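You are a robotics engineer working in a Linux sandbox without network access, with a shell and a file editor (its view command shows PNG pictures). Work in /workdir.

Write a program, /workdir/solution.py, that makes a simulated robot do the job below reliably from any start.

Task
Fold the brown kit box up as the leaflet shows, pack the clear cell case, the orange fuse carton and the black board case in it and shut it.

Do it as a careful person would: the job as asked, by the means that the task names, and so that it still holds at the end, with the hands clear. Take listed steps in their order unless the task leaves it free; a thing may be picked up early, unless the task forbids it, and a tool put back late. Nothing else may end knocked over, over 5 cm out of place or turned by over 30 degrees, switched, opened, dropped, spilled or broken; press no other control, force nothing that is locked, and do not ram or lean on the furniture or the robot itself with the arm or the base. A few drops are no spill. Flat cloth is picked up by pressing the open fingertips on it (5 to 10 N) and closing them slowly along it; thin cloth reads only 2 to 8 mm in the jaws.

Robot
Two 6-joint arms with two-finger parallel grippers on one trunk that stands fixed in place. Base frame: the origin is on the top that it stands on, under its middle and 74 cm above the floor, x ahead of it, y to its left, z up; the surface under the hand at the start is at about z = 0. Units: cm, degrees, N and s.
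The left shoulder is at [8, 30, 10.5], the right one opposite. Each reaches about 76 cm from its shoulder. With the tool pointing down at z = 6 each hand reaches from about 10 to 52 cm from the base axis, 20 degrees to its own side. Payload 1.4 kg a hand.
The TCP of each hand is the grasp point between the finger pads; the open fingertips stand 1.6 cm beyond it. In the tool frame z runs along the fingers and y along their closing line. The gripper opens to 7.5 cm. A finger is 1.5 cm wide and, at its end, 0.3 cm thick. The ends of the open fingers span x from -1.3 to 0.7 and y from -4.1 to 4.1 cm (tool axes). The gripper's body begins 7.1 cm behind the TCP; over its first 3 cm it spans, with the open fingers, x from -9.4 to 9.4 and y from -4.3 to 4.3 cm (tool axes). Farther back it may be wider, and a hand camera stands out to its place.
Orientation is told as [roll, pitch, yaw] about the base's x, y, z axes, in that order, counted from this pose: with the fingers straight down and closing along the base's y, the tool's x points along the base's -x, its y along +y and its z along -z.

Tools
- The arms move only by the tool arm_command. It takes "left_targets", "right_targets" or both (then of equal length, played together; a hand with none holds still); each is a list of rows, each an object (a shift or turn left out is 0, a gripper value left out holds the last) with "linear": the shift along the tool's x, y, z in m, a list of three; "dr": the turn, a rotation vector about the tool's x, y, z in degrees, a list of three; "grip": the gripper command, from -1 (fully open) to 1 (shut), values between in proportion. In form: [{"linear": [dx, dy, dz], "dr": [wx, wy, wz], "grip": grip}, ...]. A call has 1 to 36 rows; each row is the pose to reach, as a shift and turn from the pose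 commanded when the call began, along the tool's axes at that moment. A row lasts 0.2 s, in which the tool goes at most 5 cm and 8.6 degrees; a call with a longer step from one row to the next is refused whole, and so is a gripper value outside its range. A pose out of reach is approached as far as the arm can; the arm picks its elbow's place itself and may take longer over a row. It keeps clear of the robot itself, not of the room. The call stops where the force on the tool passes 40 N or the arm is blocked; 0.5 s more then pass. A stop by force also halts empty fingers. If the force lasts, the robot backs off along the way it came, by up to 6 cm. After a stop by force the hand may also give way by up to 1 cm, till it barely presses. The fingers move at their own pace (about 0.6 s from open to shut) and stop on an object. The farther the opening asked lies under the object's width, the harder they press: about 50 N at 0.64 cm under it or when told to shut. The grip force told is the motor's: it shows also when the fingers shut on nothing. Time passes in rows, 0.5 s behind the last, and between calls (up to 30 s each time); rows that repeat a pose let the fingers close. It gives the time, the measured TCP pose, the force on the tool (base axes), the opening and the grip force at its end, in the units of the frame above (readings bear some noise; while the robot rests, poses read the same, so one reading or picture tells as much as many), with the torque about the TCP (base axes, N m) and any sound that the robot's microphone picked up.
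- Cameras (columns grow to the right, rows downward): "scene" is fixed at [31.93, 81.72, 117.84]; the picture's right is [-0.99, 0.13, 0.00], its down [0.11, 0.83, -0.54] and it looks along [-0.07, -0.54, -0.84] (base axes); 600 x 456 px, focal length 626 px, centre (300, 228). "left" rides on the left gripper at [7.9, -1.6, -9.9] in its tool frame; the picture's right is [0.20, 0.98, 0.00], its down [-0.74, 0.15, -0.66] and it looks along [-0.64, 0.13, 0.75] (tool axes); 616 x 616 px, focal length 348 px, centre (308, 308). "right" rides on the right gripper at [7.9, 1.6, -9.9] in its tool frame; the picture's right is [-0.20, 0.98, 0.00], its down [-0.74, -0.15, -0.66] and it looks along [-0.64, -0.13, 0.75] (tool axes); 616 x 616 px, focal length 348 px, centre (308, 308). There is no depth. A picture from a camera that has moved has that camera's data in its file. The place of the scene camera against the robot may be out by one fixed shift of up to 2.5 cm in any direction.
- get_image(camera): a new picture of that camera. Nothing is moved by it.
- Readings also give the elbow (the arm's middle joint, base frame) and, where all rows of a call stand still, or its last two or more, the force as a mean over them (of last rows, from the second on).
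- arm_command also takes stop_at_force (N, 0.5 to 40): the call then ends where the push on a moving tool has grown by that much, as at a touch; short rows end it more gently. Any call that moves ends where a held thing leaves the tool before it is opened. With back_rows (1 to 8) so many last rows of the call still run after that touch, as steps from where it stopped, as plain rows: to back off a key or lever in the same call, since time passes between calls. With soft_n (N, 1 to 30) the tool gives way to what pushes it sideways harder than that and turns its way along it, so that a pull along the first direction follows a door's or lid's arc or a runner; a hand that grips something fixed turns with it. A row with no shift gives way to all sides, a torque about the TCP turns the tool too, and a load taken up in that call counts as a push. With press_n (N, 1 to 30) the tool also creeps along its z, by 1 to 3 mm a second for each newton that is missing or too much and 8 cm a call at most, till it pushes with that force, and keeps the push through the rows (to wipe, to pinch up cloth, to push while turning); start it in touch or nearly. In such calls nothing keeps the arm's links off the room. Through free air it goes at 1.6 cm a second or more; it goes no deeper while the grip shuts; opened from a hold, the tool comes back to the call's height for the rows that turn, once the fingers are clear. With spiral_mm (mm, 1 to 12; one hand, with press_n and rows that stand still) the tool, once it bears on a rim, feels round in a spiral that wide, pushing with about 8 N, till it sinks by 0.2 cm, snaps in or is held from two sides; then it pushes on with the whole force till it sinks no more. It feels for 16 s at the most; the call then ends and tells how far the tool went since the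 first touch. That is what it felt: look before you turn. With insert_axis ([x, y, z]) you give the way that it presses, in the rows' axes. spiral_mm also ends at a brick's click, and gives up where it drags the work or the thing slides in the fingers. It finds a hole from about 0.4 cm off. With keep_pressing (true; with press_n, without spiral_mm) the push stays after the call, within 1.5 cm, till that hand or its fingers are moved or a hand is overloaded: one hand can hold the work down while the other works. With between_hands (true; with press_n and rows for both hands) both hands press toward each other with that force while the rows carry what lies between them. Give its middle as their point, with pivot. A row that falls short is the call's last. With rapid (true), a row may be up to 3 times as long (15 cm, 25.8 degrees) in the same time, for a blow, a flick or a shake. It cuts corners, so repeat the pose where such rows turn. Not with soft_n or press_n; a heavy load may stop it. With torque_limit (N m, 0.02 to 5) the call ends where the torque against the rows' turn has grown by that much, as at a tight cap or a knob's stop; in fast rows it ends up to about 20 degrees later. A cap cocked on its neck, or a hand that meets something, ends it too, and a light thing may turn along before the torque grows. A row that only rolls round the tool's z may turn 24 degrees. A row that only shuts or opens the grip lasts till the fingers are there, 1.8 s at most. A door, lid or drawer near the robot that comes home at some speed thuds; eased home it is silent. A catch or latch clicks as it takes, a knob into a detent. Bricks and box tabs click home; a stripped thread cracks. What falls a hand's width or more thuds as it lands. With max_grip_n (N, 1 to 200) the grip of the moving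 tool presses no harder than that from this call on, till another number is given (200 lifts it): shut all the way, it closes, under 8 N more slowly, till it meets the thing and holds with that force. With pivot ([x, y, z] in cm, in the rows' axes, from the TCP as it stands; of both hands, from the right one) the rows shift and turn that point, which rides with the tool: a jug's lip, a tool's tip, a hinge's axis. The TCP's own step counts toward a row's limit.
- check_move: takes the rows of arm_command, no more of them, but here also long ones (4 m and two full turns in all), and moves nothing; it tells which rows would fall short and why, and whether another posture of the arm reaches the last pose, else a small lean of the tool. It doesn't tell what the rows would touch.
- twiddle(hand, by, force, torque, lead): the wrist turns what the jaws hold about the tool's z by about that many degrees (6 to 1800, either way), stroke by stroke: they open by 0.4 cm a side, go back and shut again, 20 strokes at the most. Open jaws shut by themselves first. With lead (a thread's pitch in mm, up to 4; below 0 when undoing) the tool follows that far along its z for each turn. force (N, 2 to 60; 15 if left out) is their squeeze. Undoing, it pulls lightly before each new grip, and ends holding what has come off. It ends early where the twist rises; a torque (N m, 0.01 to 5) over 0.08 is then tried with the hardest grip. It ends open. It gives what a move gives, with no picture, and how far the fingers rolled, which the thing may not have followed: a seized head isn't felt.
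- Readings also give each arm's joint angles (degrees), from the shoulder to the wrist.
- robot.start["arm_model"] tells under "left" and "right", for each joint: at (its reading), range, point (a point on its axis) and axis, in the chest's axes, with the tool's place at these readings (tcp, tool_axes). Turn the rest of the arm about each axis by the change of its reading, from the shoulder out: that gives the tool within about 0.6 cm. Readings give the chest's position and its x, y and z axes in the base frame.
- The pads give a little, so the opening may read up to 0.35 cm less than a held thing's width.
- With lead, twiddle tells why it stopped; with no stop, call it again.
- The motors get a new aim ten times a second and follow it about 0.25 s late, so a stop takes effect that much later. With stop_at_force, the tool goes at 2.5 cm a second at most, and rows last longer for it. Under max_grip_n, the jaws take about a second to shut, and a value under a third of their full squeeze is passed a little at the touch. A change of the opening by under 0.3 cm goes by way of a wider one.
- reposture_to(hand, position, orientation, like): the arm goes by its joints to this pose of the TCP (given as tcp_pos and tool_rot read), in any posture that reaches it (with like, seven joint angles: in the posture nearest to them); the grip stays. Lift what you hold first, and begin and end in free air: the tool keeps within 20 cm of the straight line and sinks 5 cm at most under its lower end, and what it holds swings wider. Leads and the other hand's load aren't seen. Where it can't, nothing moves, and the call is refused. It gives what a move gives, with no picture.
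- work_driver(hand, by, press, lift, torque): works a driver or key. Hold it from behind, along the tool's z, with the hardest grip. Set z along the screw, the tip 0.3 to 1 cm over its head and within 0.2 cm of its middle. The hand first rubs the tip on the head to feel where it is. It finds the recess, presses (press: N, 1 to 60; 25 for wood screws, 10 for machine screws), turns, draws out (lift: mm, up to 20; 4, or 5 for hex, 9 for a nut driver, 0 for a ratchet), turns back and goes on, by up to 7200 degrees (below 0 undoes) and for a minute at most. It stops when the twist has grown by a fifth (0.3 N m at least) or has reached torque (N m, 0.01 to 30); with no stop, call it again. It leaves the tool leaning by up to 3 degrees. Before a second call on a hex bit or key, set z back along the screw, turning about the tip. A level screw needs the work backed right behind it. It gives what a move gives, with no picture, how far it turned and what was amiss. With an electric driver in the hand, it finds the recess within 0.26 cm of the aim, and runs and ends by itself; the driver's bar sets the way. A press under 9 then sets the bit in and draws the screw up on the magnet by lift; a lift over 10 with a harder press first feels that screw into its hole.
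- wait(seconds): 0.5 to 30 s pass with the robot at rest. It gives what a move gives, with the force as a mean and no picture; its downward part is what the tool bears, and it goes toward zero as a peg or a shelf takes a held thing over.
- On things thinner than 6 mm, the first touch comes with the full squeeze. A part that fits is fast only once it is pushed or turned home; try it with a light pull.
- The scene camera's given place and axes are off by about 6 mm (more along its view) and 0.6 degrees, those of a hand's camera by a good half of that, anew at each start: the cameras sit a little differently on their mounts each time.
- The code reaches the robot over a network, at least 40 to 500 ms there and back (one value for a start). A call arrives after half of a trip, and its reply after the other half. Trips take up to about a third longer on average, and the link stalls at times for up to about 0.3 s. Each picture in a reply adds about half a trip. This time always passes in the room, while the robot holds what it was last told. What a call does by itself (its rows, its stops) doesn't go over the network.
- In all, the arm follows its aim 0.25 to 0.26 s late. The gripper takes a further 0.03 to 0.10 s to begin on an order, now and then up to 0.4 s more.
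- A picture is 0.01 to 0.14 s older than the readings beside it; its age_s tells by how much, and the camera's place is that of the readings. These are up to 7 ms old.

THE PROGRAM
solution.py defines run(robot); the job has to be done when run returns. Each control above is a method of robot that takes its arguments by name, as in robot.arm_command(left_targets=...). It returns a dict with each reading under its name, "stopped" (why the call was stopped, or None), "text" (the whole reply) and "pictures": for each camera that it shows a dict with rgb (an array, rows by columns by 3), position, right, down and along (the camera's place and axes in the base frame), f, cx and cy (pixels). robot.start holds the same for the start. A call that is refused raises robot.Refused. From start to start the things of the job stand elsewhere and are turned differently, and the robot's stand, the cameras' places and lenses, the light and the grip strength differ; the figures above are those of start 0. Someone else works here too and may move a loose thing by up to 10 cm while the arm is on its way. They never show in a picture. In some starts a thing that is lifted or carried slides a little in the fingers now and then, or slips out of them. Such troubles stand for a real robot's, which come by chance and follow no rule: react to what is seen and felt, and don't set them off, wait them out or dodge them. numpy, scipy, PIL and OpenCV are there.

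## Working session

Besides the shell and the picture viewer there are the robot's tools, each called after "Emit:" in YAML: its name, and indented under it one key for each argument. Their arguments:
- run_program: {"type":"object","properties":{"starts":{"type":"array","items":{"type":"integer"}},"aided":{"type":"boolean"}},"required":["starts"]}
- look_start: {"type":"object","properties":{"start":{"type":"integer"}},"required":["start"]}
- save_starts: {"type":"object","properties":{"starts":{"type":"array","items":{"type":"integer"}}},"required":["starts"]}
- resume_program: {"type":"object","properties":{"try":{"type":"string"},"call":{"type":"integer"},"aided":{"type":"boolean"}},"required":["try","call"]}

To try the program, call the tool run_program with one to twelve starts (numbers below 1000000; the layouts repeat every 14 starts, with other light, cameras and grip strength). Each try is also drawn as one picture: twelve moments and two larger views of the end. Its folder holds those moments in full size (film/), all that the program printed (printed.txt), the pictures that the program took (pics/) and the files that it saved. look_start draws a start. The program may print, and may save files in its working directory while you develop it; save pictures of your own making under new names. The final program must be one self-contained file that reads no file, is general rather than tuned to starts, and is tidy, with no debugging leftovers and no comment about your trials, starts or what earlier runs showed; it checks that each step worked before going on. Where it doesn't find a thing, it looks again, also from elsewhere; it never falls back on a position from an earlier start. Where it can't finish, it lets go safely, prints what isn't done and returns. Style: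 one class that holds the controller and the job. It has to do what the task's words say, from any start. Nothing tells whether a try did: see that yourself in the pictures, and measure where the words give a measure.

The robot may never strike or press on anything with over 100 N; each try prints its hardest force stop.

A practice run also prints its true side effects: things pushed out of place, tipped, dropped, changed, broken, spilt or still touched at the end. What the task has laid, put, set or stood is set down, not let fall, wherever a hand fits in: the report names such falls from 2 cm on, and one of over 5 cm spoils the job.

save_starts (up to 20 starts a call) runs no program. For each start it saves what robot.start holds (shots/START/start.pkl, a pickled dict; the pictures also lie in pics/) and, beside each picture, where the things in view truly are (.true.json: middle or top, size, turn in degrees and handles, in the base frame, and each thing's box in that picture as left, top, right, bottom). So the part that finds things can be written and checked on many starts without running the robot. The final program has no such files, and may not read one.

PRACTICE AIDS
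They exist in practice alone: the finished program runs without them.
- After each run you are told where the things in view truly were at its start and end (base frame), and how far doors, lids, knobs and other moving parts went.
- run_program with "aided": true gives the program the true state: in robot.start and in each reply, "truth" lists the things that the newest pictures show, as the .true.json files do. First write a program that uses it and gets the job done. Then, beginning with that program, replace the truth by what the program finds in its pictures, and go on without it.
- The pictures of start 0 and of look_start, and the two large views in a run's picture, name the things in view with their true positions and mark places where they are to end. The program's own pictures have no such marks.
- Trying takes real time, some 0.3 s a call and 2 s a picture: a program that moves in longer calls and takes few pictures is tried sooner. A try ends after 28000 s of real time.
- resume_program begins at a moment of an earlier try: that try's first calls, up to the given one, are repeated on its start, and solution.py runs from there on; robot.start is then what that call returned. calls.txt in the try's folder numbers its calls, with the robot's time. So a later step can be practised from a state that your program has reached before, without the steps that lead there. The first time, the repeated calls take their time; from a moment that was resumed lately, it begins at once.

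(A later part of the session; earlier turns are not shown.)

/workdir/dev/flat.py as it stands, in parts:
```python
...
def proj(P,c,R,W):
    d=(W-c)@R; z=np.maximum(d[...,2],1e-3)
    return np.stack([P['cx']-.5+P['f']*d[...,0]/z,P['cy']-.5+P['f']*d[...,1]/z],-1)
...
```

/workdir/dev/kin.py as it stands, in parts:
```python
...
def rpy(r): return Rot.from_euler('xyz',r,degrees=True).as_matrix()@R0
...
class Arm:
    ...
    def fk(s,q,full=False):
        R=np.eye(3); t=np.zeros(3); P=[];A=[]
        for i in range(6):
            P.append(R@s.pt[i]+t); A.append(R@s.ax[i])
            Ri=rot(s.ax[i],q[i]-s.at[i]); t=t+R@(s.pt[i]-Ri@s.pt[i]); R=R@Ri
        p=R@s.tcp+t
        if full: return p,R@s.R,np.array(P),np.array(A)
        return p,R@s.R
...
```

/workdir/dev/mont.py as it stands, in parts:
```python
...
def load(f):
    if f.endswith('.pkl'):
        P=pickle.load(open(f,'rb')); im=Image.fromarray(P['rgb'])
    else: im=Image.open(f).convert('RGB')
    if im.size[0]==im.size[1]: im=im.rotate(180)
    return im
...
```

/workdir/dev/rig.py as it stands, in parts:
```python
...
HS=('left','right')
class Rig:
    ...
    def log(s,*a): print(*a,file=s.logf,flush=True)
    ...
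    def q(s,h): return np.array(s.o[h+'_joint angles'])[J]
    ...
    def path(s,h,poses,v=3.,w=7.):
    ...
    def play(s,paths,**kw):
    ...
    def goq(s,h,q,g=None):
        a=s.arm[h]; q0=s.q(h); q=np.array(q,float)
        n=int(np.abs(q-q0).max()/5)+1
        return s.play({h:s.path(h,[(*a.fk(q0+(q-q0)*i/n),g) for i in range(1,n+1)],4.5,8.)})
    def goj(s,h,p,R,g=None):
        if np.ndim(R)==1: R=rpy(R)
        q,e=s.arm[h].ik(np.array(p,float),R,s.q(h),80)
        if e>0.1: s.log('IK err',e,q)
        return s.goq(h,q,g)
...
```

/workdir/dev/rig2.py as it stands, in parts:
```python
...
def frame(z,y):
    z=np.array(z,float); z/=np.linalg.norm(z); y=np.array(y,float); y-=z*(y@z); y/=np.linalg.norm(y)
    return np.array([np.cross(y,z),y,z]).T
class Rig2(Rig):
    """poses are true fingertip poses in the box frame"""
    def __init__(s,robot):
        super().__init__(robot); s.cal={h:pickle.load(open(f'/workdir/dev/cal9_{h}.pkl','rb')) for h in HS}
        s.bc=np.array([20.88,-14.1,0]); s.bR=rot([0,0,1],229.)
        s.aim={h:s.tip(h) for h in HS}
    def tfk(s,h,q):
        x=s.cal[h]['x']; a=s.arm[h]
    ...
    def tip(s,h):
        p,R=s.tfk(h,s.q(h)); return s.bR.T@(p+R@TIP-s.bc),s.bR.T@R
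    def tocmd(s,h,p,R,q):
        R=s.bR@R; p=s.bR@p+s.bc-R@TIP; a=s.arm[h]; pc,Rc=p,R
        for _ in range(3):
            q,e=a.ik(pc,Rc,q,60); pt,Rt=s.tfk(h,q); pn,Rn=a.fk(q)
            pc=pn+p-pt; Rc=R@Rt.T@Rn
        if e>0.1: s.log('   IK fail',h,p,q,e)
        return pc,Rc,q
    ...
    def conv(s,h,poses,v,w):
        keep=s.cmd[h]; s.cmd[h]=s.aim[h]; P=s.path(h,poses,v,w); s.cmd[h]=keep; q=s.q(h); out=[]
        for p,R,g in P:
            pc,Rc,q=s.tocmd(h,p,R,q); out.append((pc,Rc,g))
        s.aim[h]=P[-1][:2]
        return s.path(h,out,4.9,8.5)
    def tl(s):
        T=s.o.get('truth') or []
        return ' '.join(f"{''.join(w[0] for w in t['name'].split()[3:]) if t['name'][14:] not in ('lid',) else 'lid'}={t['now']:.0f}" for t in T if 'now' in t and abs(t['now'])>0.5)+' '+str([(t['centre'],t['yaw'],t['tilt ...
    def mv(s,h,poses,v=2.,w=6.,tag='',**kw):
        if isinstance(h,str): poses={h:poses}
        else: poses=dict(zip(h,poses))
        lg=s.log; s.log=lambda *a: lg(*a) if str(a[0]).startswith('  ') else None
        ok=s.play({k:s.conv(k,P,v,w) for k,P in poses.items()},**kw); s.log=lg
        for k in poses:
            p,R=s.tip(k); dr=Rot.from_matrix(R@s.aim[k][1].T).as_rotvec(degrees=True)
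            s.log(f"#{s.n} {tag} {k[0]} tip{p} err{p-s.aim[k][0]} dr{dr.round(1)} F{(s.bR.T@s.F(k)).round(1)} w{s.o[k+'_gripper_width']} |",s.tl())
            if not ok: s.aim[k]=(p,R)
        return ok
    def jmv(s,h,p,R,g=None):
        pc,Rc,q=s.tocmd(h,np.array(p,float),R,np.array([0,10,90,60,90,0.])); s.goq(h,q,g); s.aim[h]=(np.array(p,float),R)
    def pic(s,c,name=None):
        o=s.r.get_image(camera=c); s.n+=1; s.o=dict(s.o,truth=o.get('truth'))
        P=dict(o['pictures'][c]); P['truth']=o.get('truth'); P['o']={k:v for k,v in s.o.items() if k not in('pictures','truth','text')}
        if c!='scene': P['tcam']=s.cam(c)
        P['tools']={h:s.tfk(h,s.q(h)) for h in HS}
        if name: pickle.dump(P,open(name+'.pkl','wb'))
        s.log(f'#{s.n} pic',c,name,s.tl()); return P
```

View /workdir/pics/a.png

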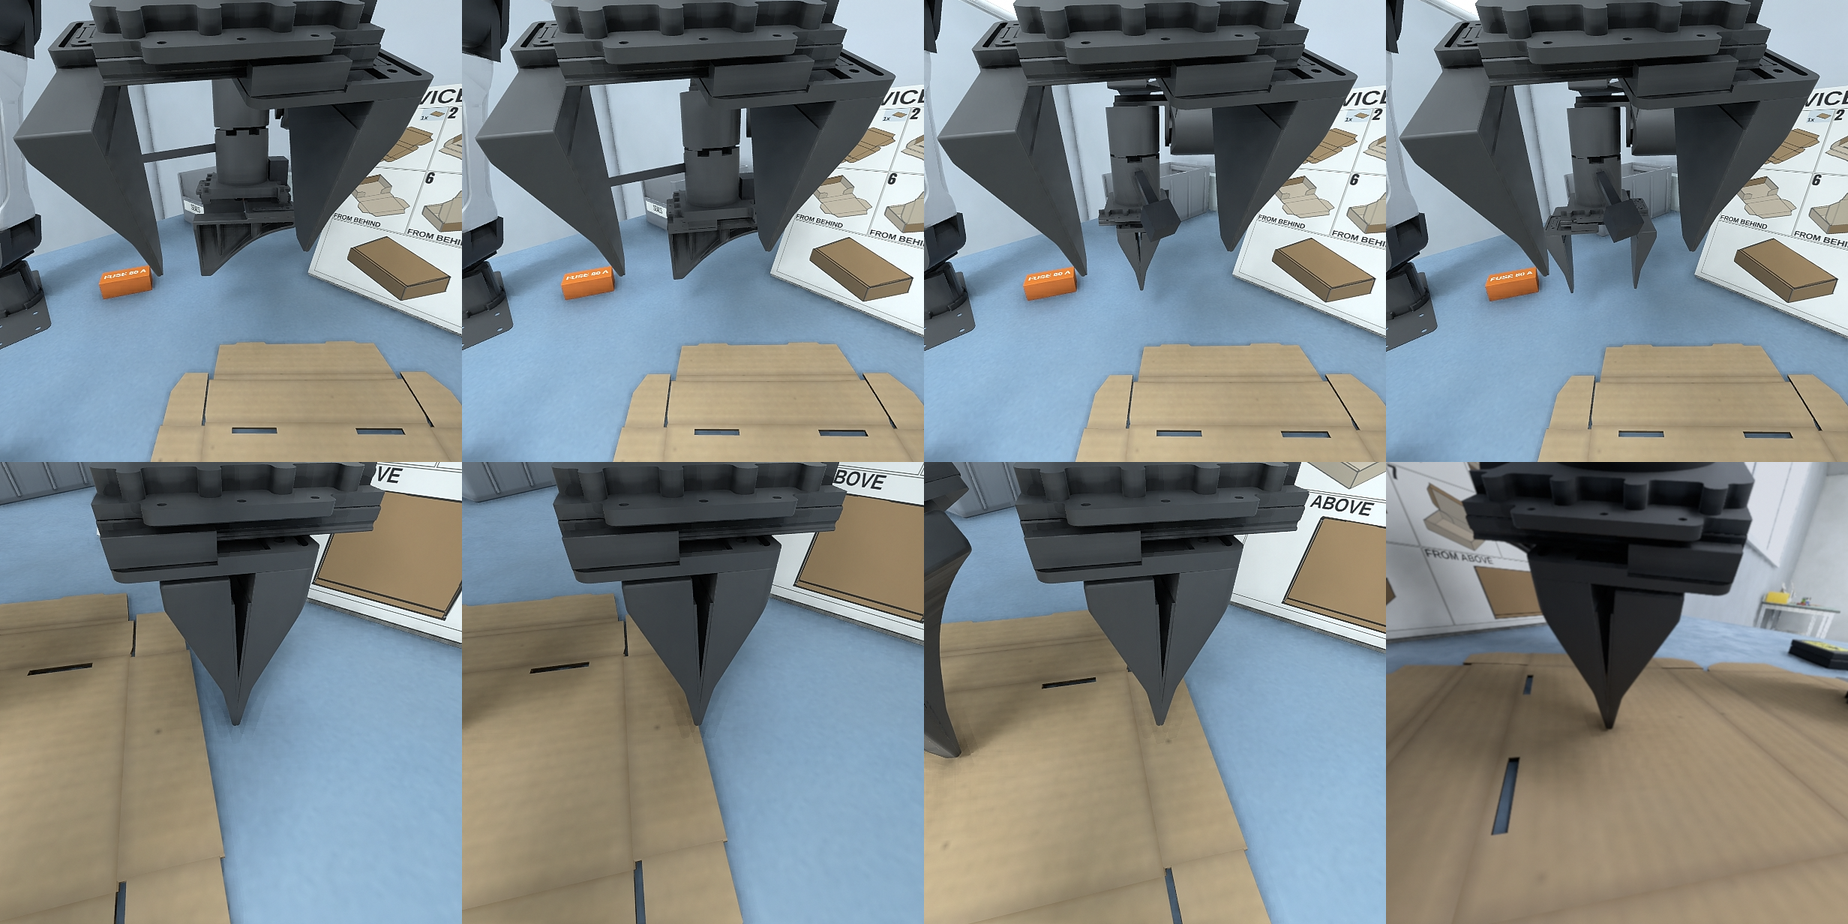

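```bash
cd /workdir; cat > dev/t5.py <<'E'
import sys; sys.path.insert(0,'/workdir/dev')
from flat import *
from PIL import Image
ims=[]
for n,ax,off in (('g1',0,0),('g2',1,0),('g3',1,0)):
    P=pickle.load(open(f'/workdir/runs/006_start9/{n}.pkl','rb')); c,R=P['tcam']; p,Rt=P['tools']['left']
    S=25; gx,gz=np.meshgrid(np.arange(-12,10,1/S),np.arange(-16,3,1/S))
    L=np.zeros(gx.shape+(3,)); L[...,ax]=gx; L[...,2]=gz
    u=proj(P,c,R,L@Rt.T+p).astype('f'); im=cv2.remap(P['rgb'],u[...,0],u[...,1],cv2.INTER_CUBIC)
    im=(255*(im/255.)**0.6).astype('u1')
    for v in range(-12,10,2): cv2.line(im,((v+12)*S,0),((v+12)*S,im.shape[0]),(255,0,0) if v==0 else (255,255,0),1)
    for v in range(-16,3,2): cv2.line(im,(0,(v+16)*S),(im.shape[1],(v+16)*S),(255,0,0) if v==0 else (255,255,0),1)
    ims.append(im); print(Rt.T@(c-p))
Image.fromarray(np.hstack(ims)).save('/workdir/pics/a.png')
E
python3 dev/t5.py
cat > solution.py <<'E'
import sys; sys.path.insert(0,'/workdir/dev')
from rig2 import *
def run(robot):
    g=Rig2(robot); B=g.bR.T
    g.goj('left',[28,30,18],[0,-15,0]); g.goj('right',[28,-30,16],[0,-10,0],1); g.goj('left',[26,14,14],[0,0,-30],1)
    rec=[]
    for q0 in ([10,5,100,60,90,0],):
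      for h in HS:
        a=g.arm[h]; q=np.array(q0,float); g.goq(h,q)
        for j in range(6):
            for d,n in ((3,4),(-3,4),(-3,1),(3,1)):
                P=[(*a.fk(q+np.eye(6)[j]*d*(i+1)/n),None) for i in range(n)]; q=q+np.eye(6)[j]*d
                lg=g.log; g.log=lambda *a:0; g.play({h:P}); g.log=lg
                rec.append((h,j,d,n,g.q(h)-q))
    pickle.dump(rec,open('fric.pkl','wb'))
    g.goj('left',[26,14,14],[0,0,-30],1)
    RL=B@rpy([0,-25,-65])
    g.jmv('left',[-1,-1,5],RL,1)
    g.mv('left',[([-1,-1,1.5],RL),([-1,-1,-2],RL)],v=1,tag='hold')
    RR=frame([0,0,-1],[0,-1,0])
    g.jmv('right',[0,14.2,4],RR,1)
    g.mv('right',[([0,14.2,-0.6],RR)],v=1,tag='down')
    g.pic('left','p0l')
    for y in (13.0,12.5,12.0,11.5): g.mv('right',[([0,y,-0.4],RR)],v=0.5,tag='in')
    for y,z in ((11.5,0.4),(11.5,0.8),(11.4,1.2),(11.2,1.6),(10.9,2.0),(10.5,2.4),(10,2.6),(9.3,2.6),(8.6,2.6),(7.9,2.6)):
        g.mv('right',[([0,y,z],RR)],v=0.4,tag=f'up')
        if z==1.6: g.pic('right',f'p1')
    g.pic('right',f'p2')
    g.mv('right',[([0,14.2,2.6],RR)],v=1,tag='back')
    g.pic('right','p9'); g.pic('left','p9l')
    g.o=g.r.wait(seconds=10); g.log(g.tl())
E
```

```text
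[ -0.49309664 -26.8535748  -17.51798655]
[ 26.66895249  -0.39916669 -18.3798571 ]
[ 26.73656718  -0.11346827 -18.44458559]
```

View /workdir/pics/a.png

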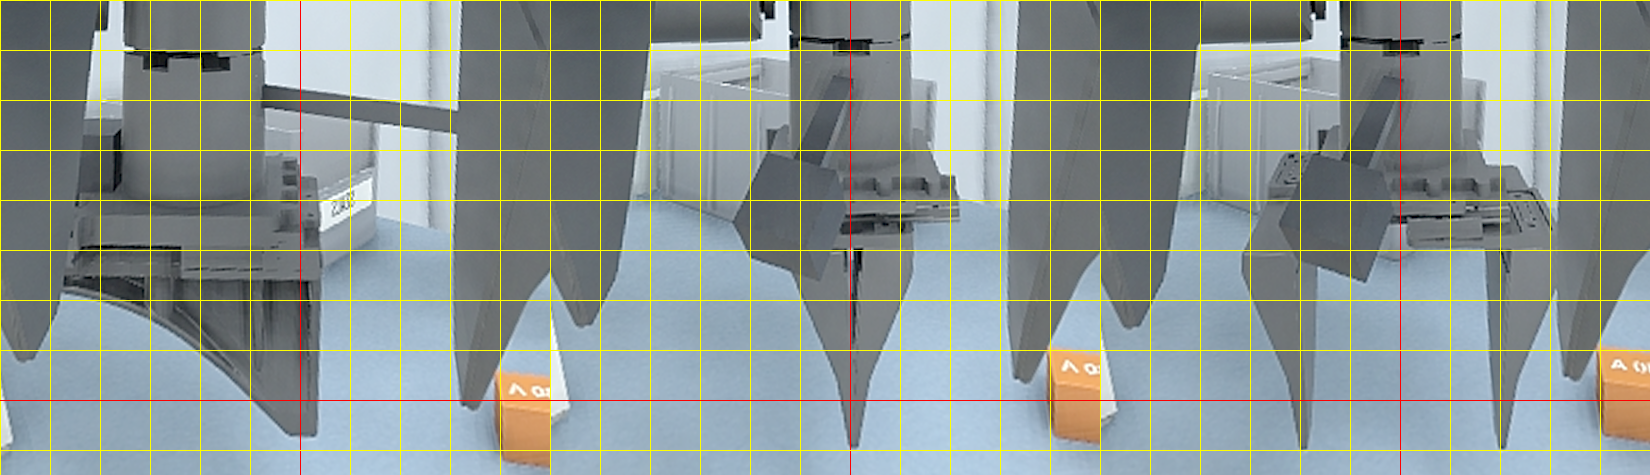

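Emit:
run_program:
  starts: [9]
  aided: true

```text
start 9: the program ran to its end; ended at 108 s after 79 calls; force stops 0; side effects: kit box is still touched; picture: runs/007_start9/film.png
truly, at the start (base frame, cm): brown kit box middle [20.9, -14.1, 0.2], turned 139.0 degrees; clear cell case middle [0.9, -11.5, 1.2], turned 148.0 degrees; brown kit box inside top [20.8, -14.3, 0.3], turned 139.0 degrees; orange fuse carton middle [20.2, 21.5, 1.4], turned -114.0 degrees; black board case middle [10.8, -47.2, 1.1], turned 38.0 degrees; parts bin middle [53.5, 35.0, 6.3], turned -90.0 degrees; brown kit box left side middle [29.2, -21.5, 0.2], turned to 0.0 degrees (shut 90.0, open 0.0); brown kit box left front ear middle [34.8, -15.1, 0.2], turned to 0.0 degrees (shut 90.0, open 0.0); brown kit box left back ear middle [23.7, -27.7, 0.2], turned to 0.0 degrees (shut 90.0, open 0.0); leaflet middle [54.7, -15.6, 13.3], turned -85.0 degrees; brown kit box left lid wing middle [17.6, -33.2, 0.2], turned to 0.0 degrees (shut 90.0, open 0.0); brown kit box front wall middle [26.4, -7.8, 0.2], turned to -0.0 degrees (shut 90.0, open 0.0); brown kit box back wall middle [15.3, -20.4, 0.2], turned to -0.0 degrees (shut 90.0, open 0.0); brown kit box wall top middle [27.9, -6.1, 0.2], turned to -0.0 degrees (shut 90.0, open 0.0); brown kit box inner wall middle [29.4, -4.4, 0.2], turned to 0.0 degrees (shut 90.0, open 0.0); brown kit box lid middle [10.2, -26.3, 0.2], turned to -0.0 degrees (shut 90.0, open 0.0)
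truly, at the end (base frame, cm): brown kit box middle [20.9, -14.2, 0.2], turned 139.0 degrees; clear cell case middle [0.9, -11.5, 1.2], turned 148.0 degrees; brown kit box inside top [20.8, -14.3, 0.3], turned 139.0 degrees; orange fuse carton middle [20.2, 21.5, 1.4], turned -114.0 degrees; black board case middle [10.8, -47.2, 1.1], turned 38.0 degrees; brown kit box left side middle [29.3, -21.6, 0.2], turned to 0.0 degrees (shut 90.0, open 0.0); brown kit box front wall middle [26.4, -7.9, 0.2], turned to 0.0 degrees (shut 90.0, open 0.0); brown kit box wall top middle [27.9, -6.2, 0.2], turned to -0.0 degrees (shut 90.0, open 0.0); brown kit box left front ear middle [34.8, -15.2, 0.2], turned to 0.0 degrees (shut 90.0, open 0.0); brown kit box left back ear middle [23.8, -27.8, 0.2], turned to 0.0 degrees (shut 90.0, open 0.0); brown kit box right side middle [12.5, -6.9, 0.2], turned to 0.0 degrees (shut 90.0, open 0.0); brown kit box back wall middle [15.4, -20.5, 0.2], turned to 0.0 degrees (shut 90.0, open 0.0); brown kit box inner wall middle [29.4, -4.5, 0.2], turned to -0.0 degrees (shut 90.0, open 0.0); brown kit box right front ear middle [18.2, -0.5, 0.2], turned to 0.0 degrees (shut 90.0, open 0.0); brown kit box left lid wing middle [17.6, -33.3, 0.2], turned to -0.0 degrees (shut 90.0, open 0.0); brown kit box lid middle [10.2, -26.4, 0.2], turned to -0.0 degrees (shut 90.0, open 0.0)
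truly, parts that move: brown kit box left side turns from 90 (shut) to 0 (open) degrees: 0 at the start, 0 to 7 on the way, 0 at the end; brown kit box left front ear turns from 90 (shut) to 0 (open) degrees: 0 at the start, 0 to 0 on the way, 0 at the end; brown kit box left back ear turns from 90 (shut) to 0 (open) degrees: 0 at the start, 0 to 0 on the way, 0 at the end; brown kit box left lid wing turns from 90 (shut) to 0 (open) degrees: 0 at the start, 0 to 0 on the way, -0 at the end; brown kit box front wall turns from 90 (shut) to 0 (open) degrees: -0 at the start, -0 to -0 on the way, 0 at the end; brown kit box back wall turns from 90 (shut) to 0 (open) degrees: -0 at the start, -0 to -0 on the way, 0 at the end; brown kit box wall top turns from 90 (shut) to 0 (open) degrees: -0 at the start, -0 to -0 on the way, -0 at the end; brown kit box inner wall turns from 90 (shut) to 0 (open) degrees: 0 at the start, 0 to 0 on the way, -0 at the end
```

```bash
cd /workdir; d=$(ls -d runs/* | tail -1); tail -n +8 $d/log.txt | cut -c1-200; python3 - <<E
import pickle,numpy as np
r=pickle.load(open('$d/fric.pkl','rb'))
for h in ('left','right'):
  for j in range(6): print(h,j,[round(float(x[4][j]),1) for x in r if x[0]==h and x[1]==j])
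E
```

```text
#56 hold l tip[-0.92 -0.88  0.29] err[0.08 0.12 2.29] dr[ 0.4 -0.9  0.5] F[-0.5  2.2 13.4] w0.01 |  [([20.9, -14.1, 0.2], 139.0, 0)]
#57 t77.2 r p[ 32.06 -24.03   6.07] r[ 1.5  1.6 45.9] F[ 0.4 -1.2  0.9] w0.0 q[ 17.1  11.  107.7  63.5  89.5 -28.8] aim [ 31.64 -23.91   5.72] [ 2.78  2.64 46.62]
#58 down r tip[-0.02 14.44 -0.07] err[-0.02  0.24  0.53] dr[ 0.8  0.1 -0.5] F[-1.3  2.1  6. ] w0.0 |  [([20.9, -14.1, 0.2], 139.0, 0)]
#59 pic left p0l  [([20.9, -14.1, 0.2], 139.0, 0)]
#60 in r tip[-0.11 14.09 -0.08] err[-0.11  1.09  0.32] dr[ 1.7 -0.2  0.1] F[-4.3  6.8  3.2] w0.0 |  [([20.9, -14.2, 0.2], 139.0, 0)]
#61 in r tip[-0.14 13.82 -0.05] err[-0.14  1.32  0.35] dr[ 2.5 -0.2  0.1] F[-3.   5.1  2.5] w0.0 |  [([20.9, -14.2, 0.2], 139.0, 0)]
#62 in r tip[-0.16 13.44 -0.09] err[-0.16  1.44  0.31] dr[ 2.6 -0.1  0.1] F[-2.8  5.8  3.3] w0.0 |  [([20.9, -14.2, 0.2], 139.0, 0)]
#63 in r tip[-0.21 13.05 -0.1 ] err[-0.21  1.55  0.3 ] dr[ 2.8 -0.2  0.1] F[-2.4  5.8  2.6] w0.0 |  [([20.9, -14.2, 0.2], 139.0, 0)]
#64 up r tip[-0.15 12.85  0.  ] err[-0.15  1.35 -0.4 ] dr[ 2.4 -0.2  0.1] F[-0.9  5.9 -2.3] w0.0 | ls=1 [([20.9, -14.2, 0.2], 139.0, 0)]
#65 up r tip[-0.14 12.85  0.18] err[-0.14  1.35 -0.62] dr[ 2.5 -0.1  0.2] F[ 0.9  3.4 -4.3] w0.0 | ls=3 [([20.9, -14.2, 0.2], 139.0, 0)]
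#66 up r tip[-0.12 12.84  0.45] err[-0.12  1.44 -0.75] dr[ 2.5 -0.1  0.2] F[-0.1  4.1 -5.5] w0.0 | ls=7 [([20.9, -14.2, 0.2], 139.0, 0)]
#67 up r tip[-0.02 12.11  0.82] err[-0.02  0.91 -0.78] dr[ 1.9 -0.6  0.5] F[-0.8  1.3 -3.4] w0.0 |  [([20.9, -14.2, 0.2], 139.0, 0)]
#68 pic right p1  [([20.9, -14.2, 0.2], 139.0, 0)]
#69 up r tip[ 0.38 11.18  1.43] err[ 0.38  0.28 -0.57] dr[ 0.6 -1.2  0.1] F[ 0.1 -0.4 -3.1] w0.0 |  [([20.9, -14.2, 0.2], 139.0, 0)]
#70 up r tip[ 0.41 10.78  1.77] err[ 0.41  0.28 -0.63] dr[ 0.4 -1.3  0. ] F[ 0.1  1.  -4.1] w0.0 |  [([20.9, -14.2, 0.2], 139.0, 0)]
#71 up r tip[ 0.18 10.3   2.02] err[ 0.18  0.3  -0.58] dr[ 0.5 -0.9  0.1] F[-0.9  0.7 -2.6] w0.0 |  [([20.9, -14.2, 0.2], 139.0, 0)]
#72 up r tip[-0.04  9.81  2.28] err[-0.04  0.51 -0.32] dr[ 0.7 -0.4  0.1] F[-3.   1.9 -0.2] w0.0 |  [([20.9, -14.2, 0.2], 139.0, 0)]
#73 up r tip[-0.22  9.14  2.41] err[-0.22  0.54 -0.19] dr[ 0.7 -0.1  0.1] F[-4.4  3.9 -0.2] w0.0 |  [([20.9, -14.2, 0.2], 139.0, 0)]
#74 up r tip[-0.16  8.54  2.44] err[-0.16  0.64 -0.16] dr[ 0.6 -0.1  0.1] F[-2.5  3.2 -0.2] w0.0 |  [([20.9, -14.2, 0.2], 139.0, 0)]
#75 pic right p2  [([20.9, -14.2, 0.2], 139.0, 0)]
#76 back r tip[ 0.12 14.2   2.59] err[ 0.12  0.   -0.01] dr[ 0.8 -0.1 -0.3] F[ 3.5 -3.6 -2.3] w0.0 |  [([20.9, -14.2, 0.2], 139.0, 0)]
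#77 pic right p9  [([20.9, -14.2, 0.2], 139.0, 0)]
#78 pic left p9l  [([20.9, -14.2, 0.2], 139.0, 0)]
 [([20.9, -14.2, 0.2], 139.0, 0)]
left 0 [-0.2, 0.3, 0.4, -0.2]
left 1 [-0.3, 1.0, 0.6, -0.8]
left 2 [-0.6, 0.1, -0.2, -0.7]
left 3 [-0.6, 0.7, 0.5, -0.6]
left 4 [-0.6, 0.6, 0.5, -0.6]
left 5 [-0.7, 0.5, 0.6, -0.4]
right 0 [-0.3, 0.2, 0.2, -0.4]
right 1 [-0.6, 1.0, 0.5, -0.7]
right 2 [-0.6, 0.4, 0.2, -0.5]
right 3 [-0.6, 0.6, 0.5, -0.5]
right 4 [-0.6, 0.5, 0.4, -0.5]
right 5 [-0.3, 0.3, 0.7, -0.6]
```

```bash
cd /workdir
python3 - <<'E'
s=open('/workdir/dev/rig2.py').read()
s=s.replace("""            pc,Rc,q=s.tocmd(h,p,R,q); out.append((pc,Rc,g))
""","""            pc,Rc,q=s.tocmd(h,p,R,q)
            s.fs[h]=np.clip(s.fs[h]+(q-s.qd[h])/0.15,-1,1); s.qd[h]=q
            out.append((*s.arm[h].fk(q+s.fs[h]*DB-BIAS),g))
""")
s=s.replace("TIP=","DB=np.array([.25,.65,.4,.55,.5,.45]); BIAS=np.array([0,.15,-.2,0,0,0])\nTIP=")
s=s.replace("        s.aim={h:s.tip(h) for h in HS}\n","        s.aim={h:s.tip(h) for h in HS}; s.fs={h:np.zeros(6) for h in HS}; s.qd={h:s.q(h) for h in HS}\n")
s=s.replace("s.goq(h,q,g); s.aim[h]=(np.array(p,float),R)","lg=s.log; s.log=lambda *a: lg(*a) if str(a[0]).startswith('  ') else None; s.goq(h,q,g); s.log=lg; s.aim[h]=(np.array(p,float),R); s.qd[h]=q; s.fs[h]=np.zeros(6)")
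s=s.replace("    def tl(s):","    def ang(s,n):\n        return {t['name'][14:]:t.get('now') for t in s.o['truth']}.get(n)\n    def tl(s):")
s=s.replace("""+' '+str([(t['centre'],t['yaw'],t['tilt']) for t in T if t['name']=='brown kit box'])""","""+''.join(f" box{(s.bR.T@(np.array(t['centre'])-s.bc)).round(1)} {(t['yaw']+90-np.degrees(np.arctan2(s.bR[1,0],s.bR[0,0]))+180)%360-180:.0f} {t['tilt']}" for t in T if t['name']=='brown kit box')""")
s=s.replace("""tip{p} err{p-s.aim[k][0]} dr{dr.round(1)} F""","""tip{p} err{(p-s.aim[k][0]).round(1)} F""")
open('/workdir/dev/rig2.py','w').write(s)
E
cat > solution.py <<'E'
import sys; sys.path.insert(0,'/workdir/dev')
from rig2 import *
def run(robot):
    g=Rig2(robot); B=g.bR.T; lg=g.log; g.log=lambda *a:0
    g.goj('left',[28,30,18],[0,-15,0]); g.goj('right',[28,-30,16],[0,-10,0],1); g.goj('left',[26,14,14],[0,0,-30],1); g.log=lg
    RL=B@rpy([0,-25,-65])
    g.jmv('left',[-1,-1,5],RL,1)
    g.mv('left',[([-1,-1,1.5],RL),([-1,-1,-2.5],RL)],v=1,tag='hold')
    g.pic('left')
    for tilt,deep in ((20,2),(20,3),(20,4.5),(35,3),(35,4.5)):
        RR=rot([1,0,0],-tilt)@frame([0,0,-1],[0,-1,0])
        g.log('TRY',tilt,deep)
        g.jmv('right',[0,14.2,4],RR,1)
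        g.mv('right',[([0,13.8,0.5],RR),([0,13.7,-0.1],RR)],v=1,tag='down')
        g.mv('right',[([0,13.2-deep,-0.2],RR)],v=0.5,tag='in')
        best=0
        for z in (0.2,0.6,1.0,1.4,1.8):
            g.mv('right',[([0,13.2-deep,z],RR)],v=0.4,tag='up'); a=g.ang('left side')
            if a<best-3: break
            best=max(a,best)
        if g.ang('left side')>25: break
        g.mv('right',[([0,13,3],RR)],tag='off')
    g.pic('right','p1')
    RR=rot([1,0,0],-25)@frame([0,0,-1],[0,-1,0])
    for y,z in ((10.5,1.8),(9.5,2),(8.5,2.2),(7.5,2.2),(6.5,2.0)):
        g.mv('right',[([0,y,z],RR)],v=0.5,tag='push')
        g.mv('right',[([0,14,z],RR)],v=1,tag='back')
    g.pic('right','p9'); g.pic('left','p9l')
    g.o=g.r.wait(seconds=10); g.log(g.tl())
    g.o=g.r.wait(seconds=30); g.log(g.tl())
E
```

```text
(no output)
```

Emit:
run_program:
  starts: [9]
  aided: true

```text
start 9: the program ran to its end; ended at 135 s after 66 calls; force stops 0; side effects: kit box is still touched; picture: runs/008_start9/film.png
truly, at the start (base frame, cm): brown kit box middle [20.9, -14.1, 0.2], turned 139.0 degrees; clear cell case middle [0.9, -11.5, 1.2], turned 148.0 degrees; brown kit box inside top [20.8, -14.3, 0.3], turned 139.0 degrees; orange fuse carton middle [20.2, 21.5, 1.4], turned -114.0 degrees; black board case middle [10.8, -47.2, 1.1], turned 38.0 degrees; parts bin middle [53.5, 35.0, 6.3], turned -90.0 degrees; brown kit box left side middle [29.2, -21.5, 0.2], turned to 0.0 degrees (shut 90.0, open 0.0); brown kit box left front ear middle [34.8, -15.1, 0.2], turned to 0.0 degrees (shut 90.0, open 0.0); brown kit box left back ear middle [23.7, -27.7, 0.2], turned to 0.0 degrees (shut 90.0, open 0.0); leaflet middle [54.7, -15.6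, 13.3], turned -85.0 degrees; brown kit box left lid wing middle [17.6, -33.2, 0.2], turned to 0.0 degrees (shut 90.0, open 0.0); brown kit box front wall middle [26.4, -7.8, 0.2], turned to -0.0 degrees (shut 90.0, open 0.0); brown kit box back wall middle [15.3, -20.4, 0.2], turned to -0.0 degrees (shut 90.0, open 0.0); brown kit box wall top middle [27.9, -6.1, 0.2], turned to -0.0 degrees (shut 90.0, open 0.0); brown kit box inner wall middle [29.4, -4.4, 0.2], turned to 0.0 degrees (shut 90.0, open 0.0); brown kit box lid middle [10.2, -26.3, 0.2], turned to -0.0 degrees (shut 90.0, open 0.0)
truly, at the end (base frame, cm): brown kit box middle [21.0, -14.5, 0.2], turned 139.0 degrees; clear cell case middle [0.9, -11.5, 1.2], turned 148.0 degrees; brown kit box inside top [20.9, -14.7, 0.3], turned 139.0 degrees; orange fuse carton middle [20.2, 21.5, 1.4], turned -114.0 degrees; black board case middle [10.8, -47.2, 1.1], turned 38.0 degrees; brown kit box left side middle [29.4, -21.9, 0.2], turned to 0.0 degrees (shut 90.0, open 0.0); brown kit box front wall middle [26.5, -8.2, 0.2], turned to 0.0 degrees (shut 90.0, open 0.0); brown kit box left front ear middle [34.9, -15.4, 0.2], turned to 0.1 degrees (shut 90.0, open 0.0); brown kit box wall top middle [28.0, -6.5, 0.2], turned to -0.0 degrees (shut 90.0, open 0.0); brown kit box right side middle [12.6, -7.2, 0.2], turned to 0.1 degrees (shut 90.0, open 0.0); brown kit box left back ear middle [23.9, -28.1, 0.2], turned to 0.1 degrees (shut 90.0, open 0.0); brown kit box back wall middle [15.5, -20.9, 0.2], turned to 0.0 degrees (shut 90.0, open 0.0); brown kit box inner wall middle [29.5, -4.8, 0.2], turned to -0.0 degrees (shut 90.0, open 0.0); brown kit box right front ear middle [18.2, -0.9, 0.2],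 turned to 0.0 degrees (shut 90.0, open 0.0); brown kit box left lid wing middle [17.8, -33.6, 0.2], turned to -0.0 degrees (shut 90.0, open 0.0); brown kit box lid middle [10.3, -26.8, 0.2], turned to -0.0 degrees (shut 90.0, open 0.0)
truly, parts that move: brown kit box left side turns from 90 (shut) to 0 (open) degrees: 0 at the start, 0 to 6.7 on the way, 0 at the end; brown kit box left front ear turns from 90 (shut) to 0 (open) degrees: 0 at the start, 0 to 0.1 on the way, 0.1 at the end; brown kit box left back ear turns from 90 (shut) to 0 (open) degrees: 0 at the start, 0 to 0.1 on the way, 0.1 at the end; brown kit box left lid wing turns from 90 (shut) to 0 (open) degrees: 0 at the start, 0 to 0 on the way, -0 at the end; brown kit box front wall turns from 90 (shut) to 0 (open) degrees: -0 at the start, -0 to -0 on the way, 0 at the end; brown kit box back wall turns from 90 (shut) to 0 (open) degrees: -0 at the start, -0 to 0.1 on the way, 0 at the end; brown kit box wall top turns from 90 (shut) to 0 (open) degrees: -0 at the start, -0 to -0 on the way, -0 at the end; brown kit box inner wall turns from 90 (shut) to 0 (open) degrees: 0 at the start, 0 to 0 on the way, -0 at the end
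```

```bash
cd /workdir; d=$(ls -d runs/* | tail -1); cat $d/log.txt | cut -c1-200
```

```text
#5 hold l tip[-0.84 -1.13  0.28] err[ 0.2 -0.1  2.8] F[ 0.2 -0.6 15.8] w0.01 |  box[0.1 0.1 0.2] 0 0
#6 pic left None  box[0.1 0.1 0.2] 0 0
TRY 20 2
#8 down r tip[ 0.14 13.77  0.02] err[0.1 0.1 0.1] F[1.  2.1 4.8] w0.0 |  box[0.1 0.1 0.2] 0 0
#9 in r tip[-0.08 12.84  0.05] err[-0.1  1.6  0.3] F[-2.7  8.4  3.8] w0.0 |  box[0.1 0.1 0.2] 0 0
#10 up r tip[-0.1  12.84  0.09] err[-0.1  1.6 -0.1] F[ 1.7  3.5 -1.7] w0.0 |  box[0.1 0.1 0.2] 0 0
#11 up r tip[-0.12 12.85  0.13] err[-0.1  1.6 -0.5] F[ 0.1  4.2 -2.5] w0.0 |  box[0.1 0.1 0.2] 0 0
#12 up r tip[ 0.29 11.65  0.83] err[ 0.3  0.4 -0.2] F[ 0.2  1.6 -2.6] w0.0 |  box[0.1 0.1 0.2] 0 0
#13 up r tip[ 0.4  11.14  1.14] err[ 0.4 -0.1 -0.3] F[-2.2  2.4 -3.3] w0.0 |  box[0.1 0.1 0.2] 0 0
#14 up r tip[ 0.3  11.    1.67] err[ 0.3 -0.2 -0.1] F[ 0.6  0.5 -2.7] w0.0 |  box[0.1 0.1 0.2] 0 0
#15 off r tip[ 0.36 12.81  3.06] err[ 0.4 -0.2  0.1] F[ 3.9 -4.5 -0.5] w0.0 |  box[0.1 0.1 0.2] 0 0
TRY 20 3
#17 down r tip[-0.01 13.61  0.03] err[-0.  -0.1  0.1] F[-0.2  1.9  4. ] w0.0 |  box[0.1 0.1 0.2] 0 0
#18 in r tip[-0.15 12.83  0.04] err[-0.1  2.6  0.2] F[-1.7 10.3  4.1] w0.0 |  box[0.1 0.1 0.2] 0 0
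#19 up r tip[-0.12 12.78  0.05] err[-0.1  2.6 -0.1] F[ 6.2  3.4 -2.4] w0.0 |  box[0.1 0.1 0.2] 0 0
#20 up r tip[-0.11 12.85  0.14] err[-0.1  2.6 -0.5] F[ 0.7  8.2 -2.8] w0.0 | ls=1 box[0.1 0.1 0.2] 0 0
#21 up r tip[-0.24 12.82  0.34] err[-0.2  2.6 -0.7] F[ 1.8  5.5 -2.4] w0.0 | ls=2 box[0.1 0.1 0.2] 0 0
#22 up r tip[ 0.17 10.33  1.24] err[ 0.2  0.1 -0.2] F[-0.4  0.7 -3.1] w0.0 |  box[0.1 0.1 0.2] 0 0
#23 up r tip[ 0.2  10.07  1.69] err[ 0.2 -0.1 -0.1] F[ 1.4 -0.9 -2.4] w0.0 |  box[0.1 0.1 0.2] 0 0
#24 off r tip[ 0.15 12.87  2.84] err[ 0.1 -0.1 -0.2] F[ 3.1 -3.4 -2.8] w0.0 |  box[0.1 0.1 0.2] 0 0
TRY 20 4.5
#26 down r tip[-0.11 13.52  0.02] err[-0.1 -0.2  0.1] F[0.3 1.8 4.4] w0.0 |  box[0.1 0.1 0.2] 0 0
#27 in r tip[-0.1  12.74  0.05] err[-0.1  4.   0.2] F[-2.5 16.   4.7] w0.0 |  box[0.1 0.1 0.2] 0 0
#28 up r tip[-0.1  12.74  0.09] err[-0.1  4.  -0.1] F[ 3.9  8.5 -0.3] w0.0 |  box[0.1 0.1 0.2] 0 0
#29 up r tip[-0.08 12.78  0.09] err[-0.1  4.1 -0.5] F[ 3.2  9.3 -1.3] w0.0 |  box[0.1 0.1 0.2] 0 0
#30 up r tip[-0.11 12.78  0.26] err[-0.1  4.1 -0.7] F[ 2.5  9.  -1.8] w0.0 | ls=3 box[0.1 0.1 0.2] 0 0
#31 up r tip[-0.14 12.76  0.62] err[-0.1  4.1 -0.8] F[ 4.6  6.9 -4.3] w0.0 | ls=7 box[0.1 0.1 0.2] 0 0
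#32 up r tip[-0.13  9.34  1.63] err[-0.1  0.6 -0.2] F[-1.2  1.4 -1.8] w0.0 |  box[0.1 0.1 0.2] 0 0
#33 off r tip[ 0.13 12.89  2.97] err[ 0.1 -0.1 -0. ] F[ 4.7 -4.8 -2. ] w0.0 |  box[0.1 0.1 0.2] 0 0
TRY 35 3
   IK fail right [ 32.29 -24.02   5.31] [  3.77  34.87  84.93  88.    65.   -48.71] 1.345313664088986
   IK fail right [ 32.21 -23.95   4.44] [  3.88  35.33  86.18  88.    64.95 -48.61] 0.48938182843802897
#35 down r tip[ 0.03 13.83  0.07] err[0.  0.1 0.2] F[-1.1  3.4  6.4] w0.0 |  box[0.1 0.1 0.2] 0 0
#36 in r tip[-0.1  12.87  0.11] err[-0.1  2.7  0.3] F[-2.7 12.9  5.3] w0.0 |  box[0.1 0.1 0.2] 0 0
#37 up r tip[-0.06 12.83  0.11] err[-0.1  2.6 -0.1] F[4.  4.8 2.5] w0.0 |  box[0.1 0.1 0.2] 0 0
#38 up r tip[-0.09 12.9   0.16] err[-0.1  2.7 -0.4] F[ 2.4  6.4 -0.6] w0.0 |  box[0.1 0.1 0.2] 0 0
#39 up r tip[-0.28 12.89  0.18] err[-0.3  2.7 -0.8] F[ 0.2  7.7 -3.9] w0.0 |  box[0.1 0.1 0.2] 0 0
#40 up r tip[-0.17 11.11  1.26] err[-0.2  0.9 -0.1] F[-0.1  0.7 -0.7] w0.0 |  box[0.1 0.1 0.2] 0 0
#41 up r tip[-0.01 10.46  1.69] err[-0.   0.3 -0.1] F[-0.7  3.  -0.8] w0.0 |  box[0.1 0.1 0.2] 0 0
#42 off r tip[ 0.17 12.78  3.  ] err[ 0.2 -0.2  0. ] F[ 5.8 -9.1  0.1] w0.0 |  box[0.1 0.1 0.2] 0 0
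TRY 35 4.5
   IK fail right [ 32.29 -24.02   5.31] [  3.77  34.87  84.93  88.    65.   -48.71] 1.345313664088986
   IK fail right [ 32.21 -23.95   4.44] [  3.88  35.33  86.18  88.    64.95 -48.61] 0.4893807654833559
#44 down r tip[-0.16 13.68  0.05] err[-0.2 -0.   0.2] F[ 1.8 -1.5  4.1] w0.0 |  box[0.1 0.1 0.2] 0 0
#45 in r tip[-0.2  12.78  0.11] err[-0.2  4.1  0.3] F[-1.1 15.1  8.6] w0.0 |  box[0.1 0.1 0.2] 0 0
#46 up r tip[-0.17 12.82  0.14] err[-0.2  4.1 -0.1] F[6.2 7.1 4.2] w0.0 |  box[0.1 0.1 0.2] 0 0
#47 up r tip[-0.18 12.8   0.13] err[-0.2  4.1 -0.5] F[5.  9.1 3.2] w0.0 |  box[0.1 0.1 0.2] 0 0
#48 up r tip[-0.18 12.8   0.13] err[-0.2  4.1 -0.9] F[4.4 9.5 0.4] w0.0 |  box[0.1 0.1 0.2] 0 0
#49 up r tip[-0.4  12.82  0.24] err[-0.4  4.1 -1.2] F[-0.1 10.5 -1.5] w0.0 |  box[0.1 0.1 0.2] 0 0
#50 up r tip[-0.29  9.65  1.8 ] err[-0.3  1.  -0. ] F[-2.4  2.9 -0.5] w0.0 |  box[0.1 0.1 0.2] 0 0
#51 off r tip[-0.03 12.98  2.98] err[-0. -0. -0.] F[ 4.1 -5.8 -0.8] w0.0 |  box[0.1 0.1 0.2] 0 0
#52 pic right p1  box[0.1 0.1 0.2] 0 0
#53 push r tip[ 0.08 10.48  1.81] err[ 0.1 -0.   0. ] F[-2.6  3.4 -0.5] w0.0 |  box[0.1 0.1 0.2] 0 0
#54 back r tip[ 0.1  13.91  1.76] err[ 0.1 -0.1 -0. ] F[ 5.7 -6.1  0.2] w0.0 |  box[0.1 0.1 0.2] 0 0
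#55 push r tip[0.12 9.46 1.98] err[ 0.1 -0.  -0. ] F[-3.8  3.9 -0.6] w0.0 |  box[0.1 0.1 0.2] 0 0
#56 back r tip[ 0.12 13.93  2.  ] err[ 0.1 -0.1  0. ] F[ 3.4 -5.8 -1.4] w0.0 |  box[0.2 0.2 0.2] 0 0
#57 push r tip[0.1  8.42 2.05] err[ 0.1 -0.1 -0.1] F[-6.1  7.2 -0.7] w0.0 |  box[0.2 0.2 0.2] 0 0
#58 back r tip[ 0.25 13.9   2.11] err[ 0.3 -0.1 -0.1] F[ 6.6 -7.5 -0.7] w0.0 |  box[0.2 0.2 0.2] 0 0
#59 push r tip[0.1  7.39 2.26] err[ 0.1 -0.1  0.1] F[-0.9  2.1  0.7] w0.0 |  box[0.2 0.2 0.2] 0 0
#60 back r tip[ 0.24 13.83  2.24] err[ 0.2 -0.2  0. ] F[ 3.1 -4.6 -0.4] w0.0 |  box[0.2 0.2 0.2] 0 0
#61 push r tip[0.11 6.51 1.97] err[ 0.1  0.  -0. ] F[-3.6  3.7  0.4] w0.0 |  box[0.2 0.2 0.2] 0 0
#62 back r tip[ 0.17 13.86  1.94] err[ 0.2 -0.1 -0.1] F[ 3.4 -4.7 -0.6] w0.0 |  box[0.2 0.2 0.2] 0 0
#63 pic right p9  box[0.2 0.2 0.2] 0 0
#64 pic left p9l  box[0.2 0.2 0.2] 0 0
 box[0.2 0.4 0.2] 0 0
 box[0.2 0.4 0.2] 0 0
```

```bash
cd /workdir; cat > solution.py <<'E'
import sys; sys.path.insert(0,'/workdir/dev')
from rig2 import *
def run(robot):
    g=Rig2(robot); B=g.bR.T; lg=g.log; g.log=lambda *a:0
    g.goj('left',[28,30,18],[0,-15,0]); g.goj('right',[28,-30,16],[0,-10,0],-1); g.goj('left',[26,14,14],[0,0,-30],1); g.log=lg
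    RL=B@rpy([0,-35,-65])
    g.jmv('left',[-1,-4,5],RL,1)
    g.mv('left',[([-1,-4,1.5],RL),([-1,-4,-2.5],RL)],v=1,tag='hold')
    g.pic('left')
    def P(y,z,tilt):
        R=rot([1,0,0],-tilt)@frame([0,0,-1],[0,-1,0]); return (np.array([0,y,z])+R@[0,3.75,0],R)
    def pad():
        p,R=g.tip('right'); return f"      pad {p-R@[0,3.75,0]} tilt {np.degrees(np.arcsin(-R[1,2])):.1f}"
    for tilt,deep,fast in ((6,1.5,0),(6,3,0),(6,3,1),(15,3,1),(6,4.5,1)):
        g.log('TRY',tilt,deep,fast); t2=tilt+2.2*deep
        g.jmv('right',*P(14,4,tilt),-1)
        g.mv('right',[P(13.6,0.5,tilt),P(13.5,-0.1,tilt)],v=1,tag='down')
        g.mv('right',[P(13-deep,-0.2,t2)],v=0.5,tag='in'); g.log(pad())
        best=0
        for z in ((2.2,) if fast else (0.4,0.8,1.2,1.6,2.0)):
            g.mv('right',[P(13-deep,z,t2)],v=0.8 if fast else 0.4,tag='up'); a=g.ang('left side'); g.log(pad())
            if a<best-3: break
            best=max(a,best)
        if g.ang('left side')>25: break
        g.mv('right',[P(13,3,tilt)],tag='off')
    g.pic('right','p1')
    if g.ang('left side')<25: return
    for y,z in ((11.5,1.6),(10.5,1.8),(9.3,2),(8.5,2.2),(7.7,2.0),(7,1.8)):
        g.mv('right',[P(y,z,22)],v=0.5,tag='push')
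        g.mv('right',[P(13,z,22)],v=1,tag='back')
    g.pic('right','p9'); g.pic('left','p9l')
    g.o=g.r.wait(seconds=10); g.log(g.tl())
    g.o=g.r.wait(seconds=30); g.log(g.tl())
E
```

```text
(no output)
```

Emit:
run_program:
  starts: [9]
  aided: true

```text
start 9: the program ran to its end; ended at 59 s after 40 calls; force stops 0; side effects: kit box is still touched; picture: runs/009_start9/film.png
truly, at the start (base frame, cm): brown kit box middle [20.9, -14.1, 0.2], turned 139.0 degrees; clear cell case middle [0.9, -11.5, 1.2], turned 148.0 degrees; brown kit box inside top [20.8, -14.3, 0.3], turned 139.0 degrees; orange fuse carton middle [20.2, 21.5, 1.4], turned -114.0 degrees; black board case middle [10.8, -47.2, 1.1], turned 38.0 degrees; parts bin middle [53.5, 35.0, 6.3], turned -90.0 degrees; brown kit box left side middle [29.2, -21.5, 0.2], turned to 0.0 degrees (shut 90.0, open 0.0); brown kit box left front ear middle [34.8, -15.1, 0.2], turned to 0.0 degrees (shut 90.0, open 0.0); brown kit box left back ear middle [23.7, -27.7, 0.2], turned to 0.0 degrees (shut 90.0, open 0.0); leaflet middle [54.7, -15.6, 13.3], turned -85.0 degrees; brown kit box left lid wing middle [17.6, -33.2, 0.2], turned to 0.0 degrees (shut 90.0, open 0.0); brown kit box front wall middle [26.4, -7.8, 0.2], turned to -0.0 degrees (shut 90.0, open 0.0); brown kit box back wall middle [15.3, -20.4, 0.2], turned to -0.0 degrees (shut 90.0, open 0.0); brown kit box wall top middle [27.9, -6.1, 0.2], turned to -0.0 degrees (shut 90.0, open 0.0); brown kit box inner wall middle [29.4, -4.4, 0.2], turned to 0.0 degrees (shut 90.0, open 0.0); brown kit box lid middle [10.2, -26.3, 0.2], turned to -0.0 degrees (shut 90.0, open 0.0)
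truly, at the end (base frame, cm): brown kit box middle [21.4, -15.9, 0.2], turned 138.0 degrees; clear cell case middle [0.9, -11.5, 1.2], turned 148.0 degrees; brown kit box inside top [21.3, -16.0, 0.3], turned 138.0 degrees; orange fuse carton middle [20.2, 21.5, 1.4], turned -114.0 degrees; black board case middle [10.8, -47.2, 1.1], turned 38.0 degrees; brown kit box left side middle [29.7, -23.3, 0.2], turned to 0.0 degrees (shut 90.0, open 0.0); brown kit box right side middle [13.1, -8.5, 0.2], turned to 0.1 degrees (shut 90.0, open 0.0); brown kit box front wall middle [26.9, -9.6, 0.2], turned to 0.0 degrees (shut 90.0, open 0.0); brown kit box left front ear middle [35.3, -16.9, 0.2], turned to 0.1 degrees (shut 90.0, open 0.0); brown kit box right front ear middle [18.7, -2.2, 0.2], turned to 0.0 degrees (shut 90.0, open 0.0); brown kit box wall top middle [28.5, -7.9, 0.2], turned to -0.0 degrees (shut 90.0, open 0.0); brown kit box left back ear middle [24.1, -29.4, 0.2], turned to 0.1 degrees (shut 90.0, open 0.0); brown kit box back wall middle [15.8, -22.1, 0.2], turned to 0.0 degrees (shut 90.0, open 0.0); brown kit box right back ear middle [7.6, -14.7, 0.2], turned to 0.1 degrees (shut 90.0, open 0.0); brown kit box inner wall middle [30.0, -6.2, 0.2], turned to -0.0 degrees (shut 90.0, open 0.0); brown kit box left lid wing middle [18.0, -34.9, 0.2], turned to 0.1 degrees (shut 90.0, open 0.0)
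truly, parts that move: brown kit box left side turns from 90 (shut) to 0 (open) degrees: 0 at the start, -0.1 to 0 on the way, 0 at the end; brown kit box left front ear turns from 90 (shut) to 0 (open) degrees: 0 at the start, 0 to 0.1 on the way, 0.1 at the end; brown kit box left back ear turns from 90 (shut) to 0 (open) degrees: 0 at the start, 0 to 0.1 on the way, 0.1 at the end; brown kit box left lid wing turns from 90 (shut) to 0 (open) degrees: 0 at the start, 0 to 0.1 on the way, 0.1 at the end; brown kit box front wall turns from 90 (shut) to 0 (open) degrees: -0 at the start, -0 to -0 on the way, 0 at the end; brown kit box back wall turns from 90 (shut) to 0 (open) degrees: -0 at the start, -0 to -0 on the way, 0 at the end; brown kit box wall top turns from 90 (shut) to 0 (open) degrees: -0 at the start, -0 to -0 on the way, -0 at the end; brown kit box inner wall turns from 90 (shut) to 0 (open) degrees: 0 at the start, 0 to 0 on the way, -0 at the end
```

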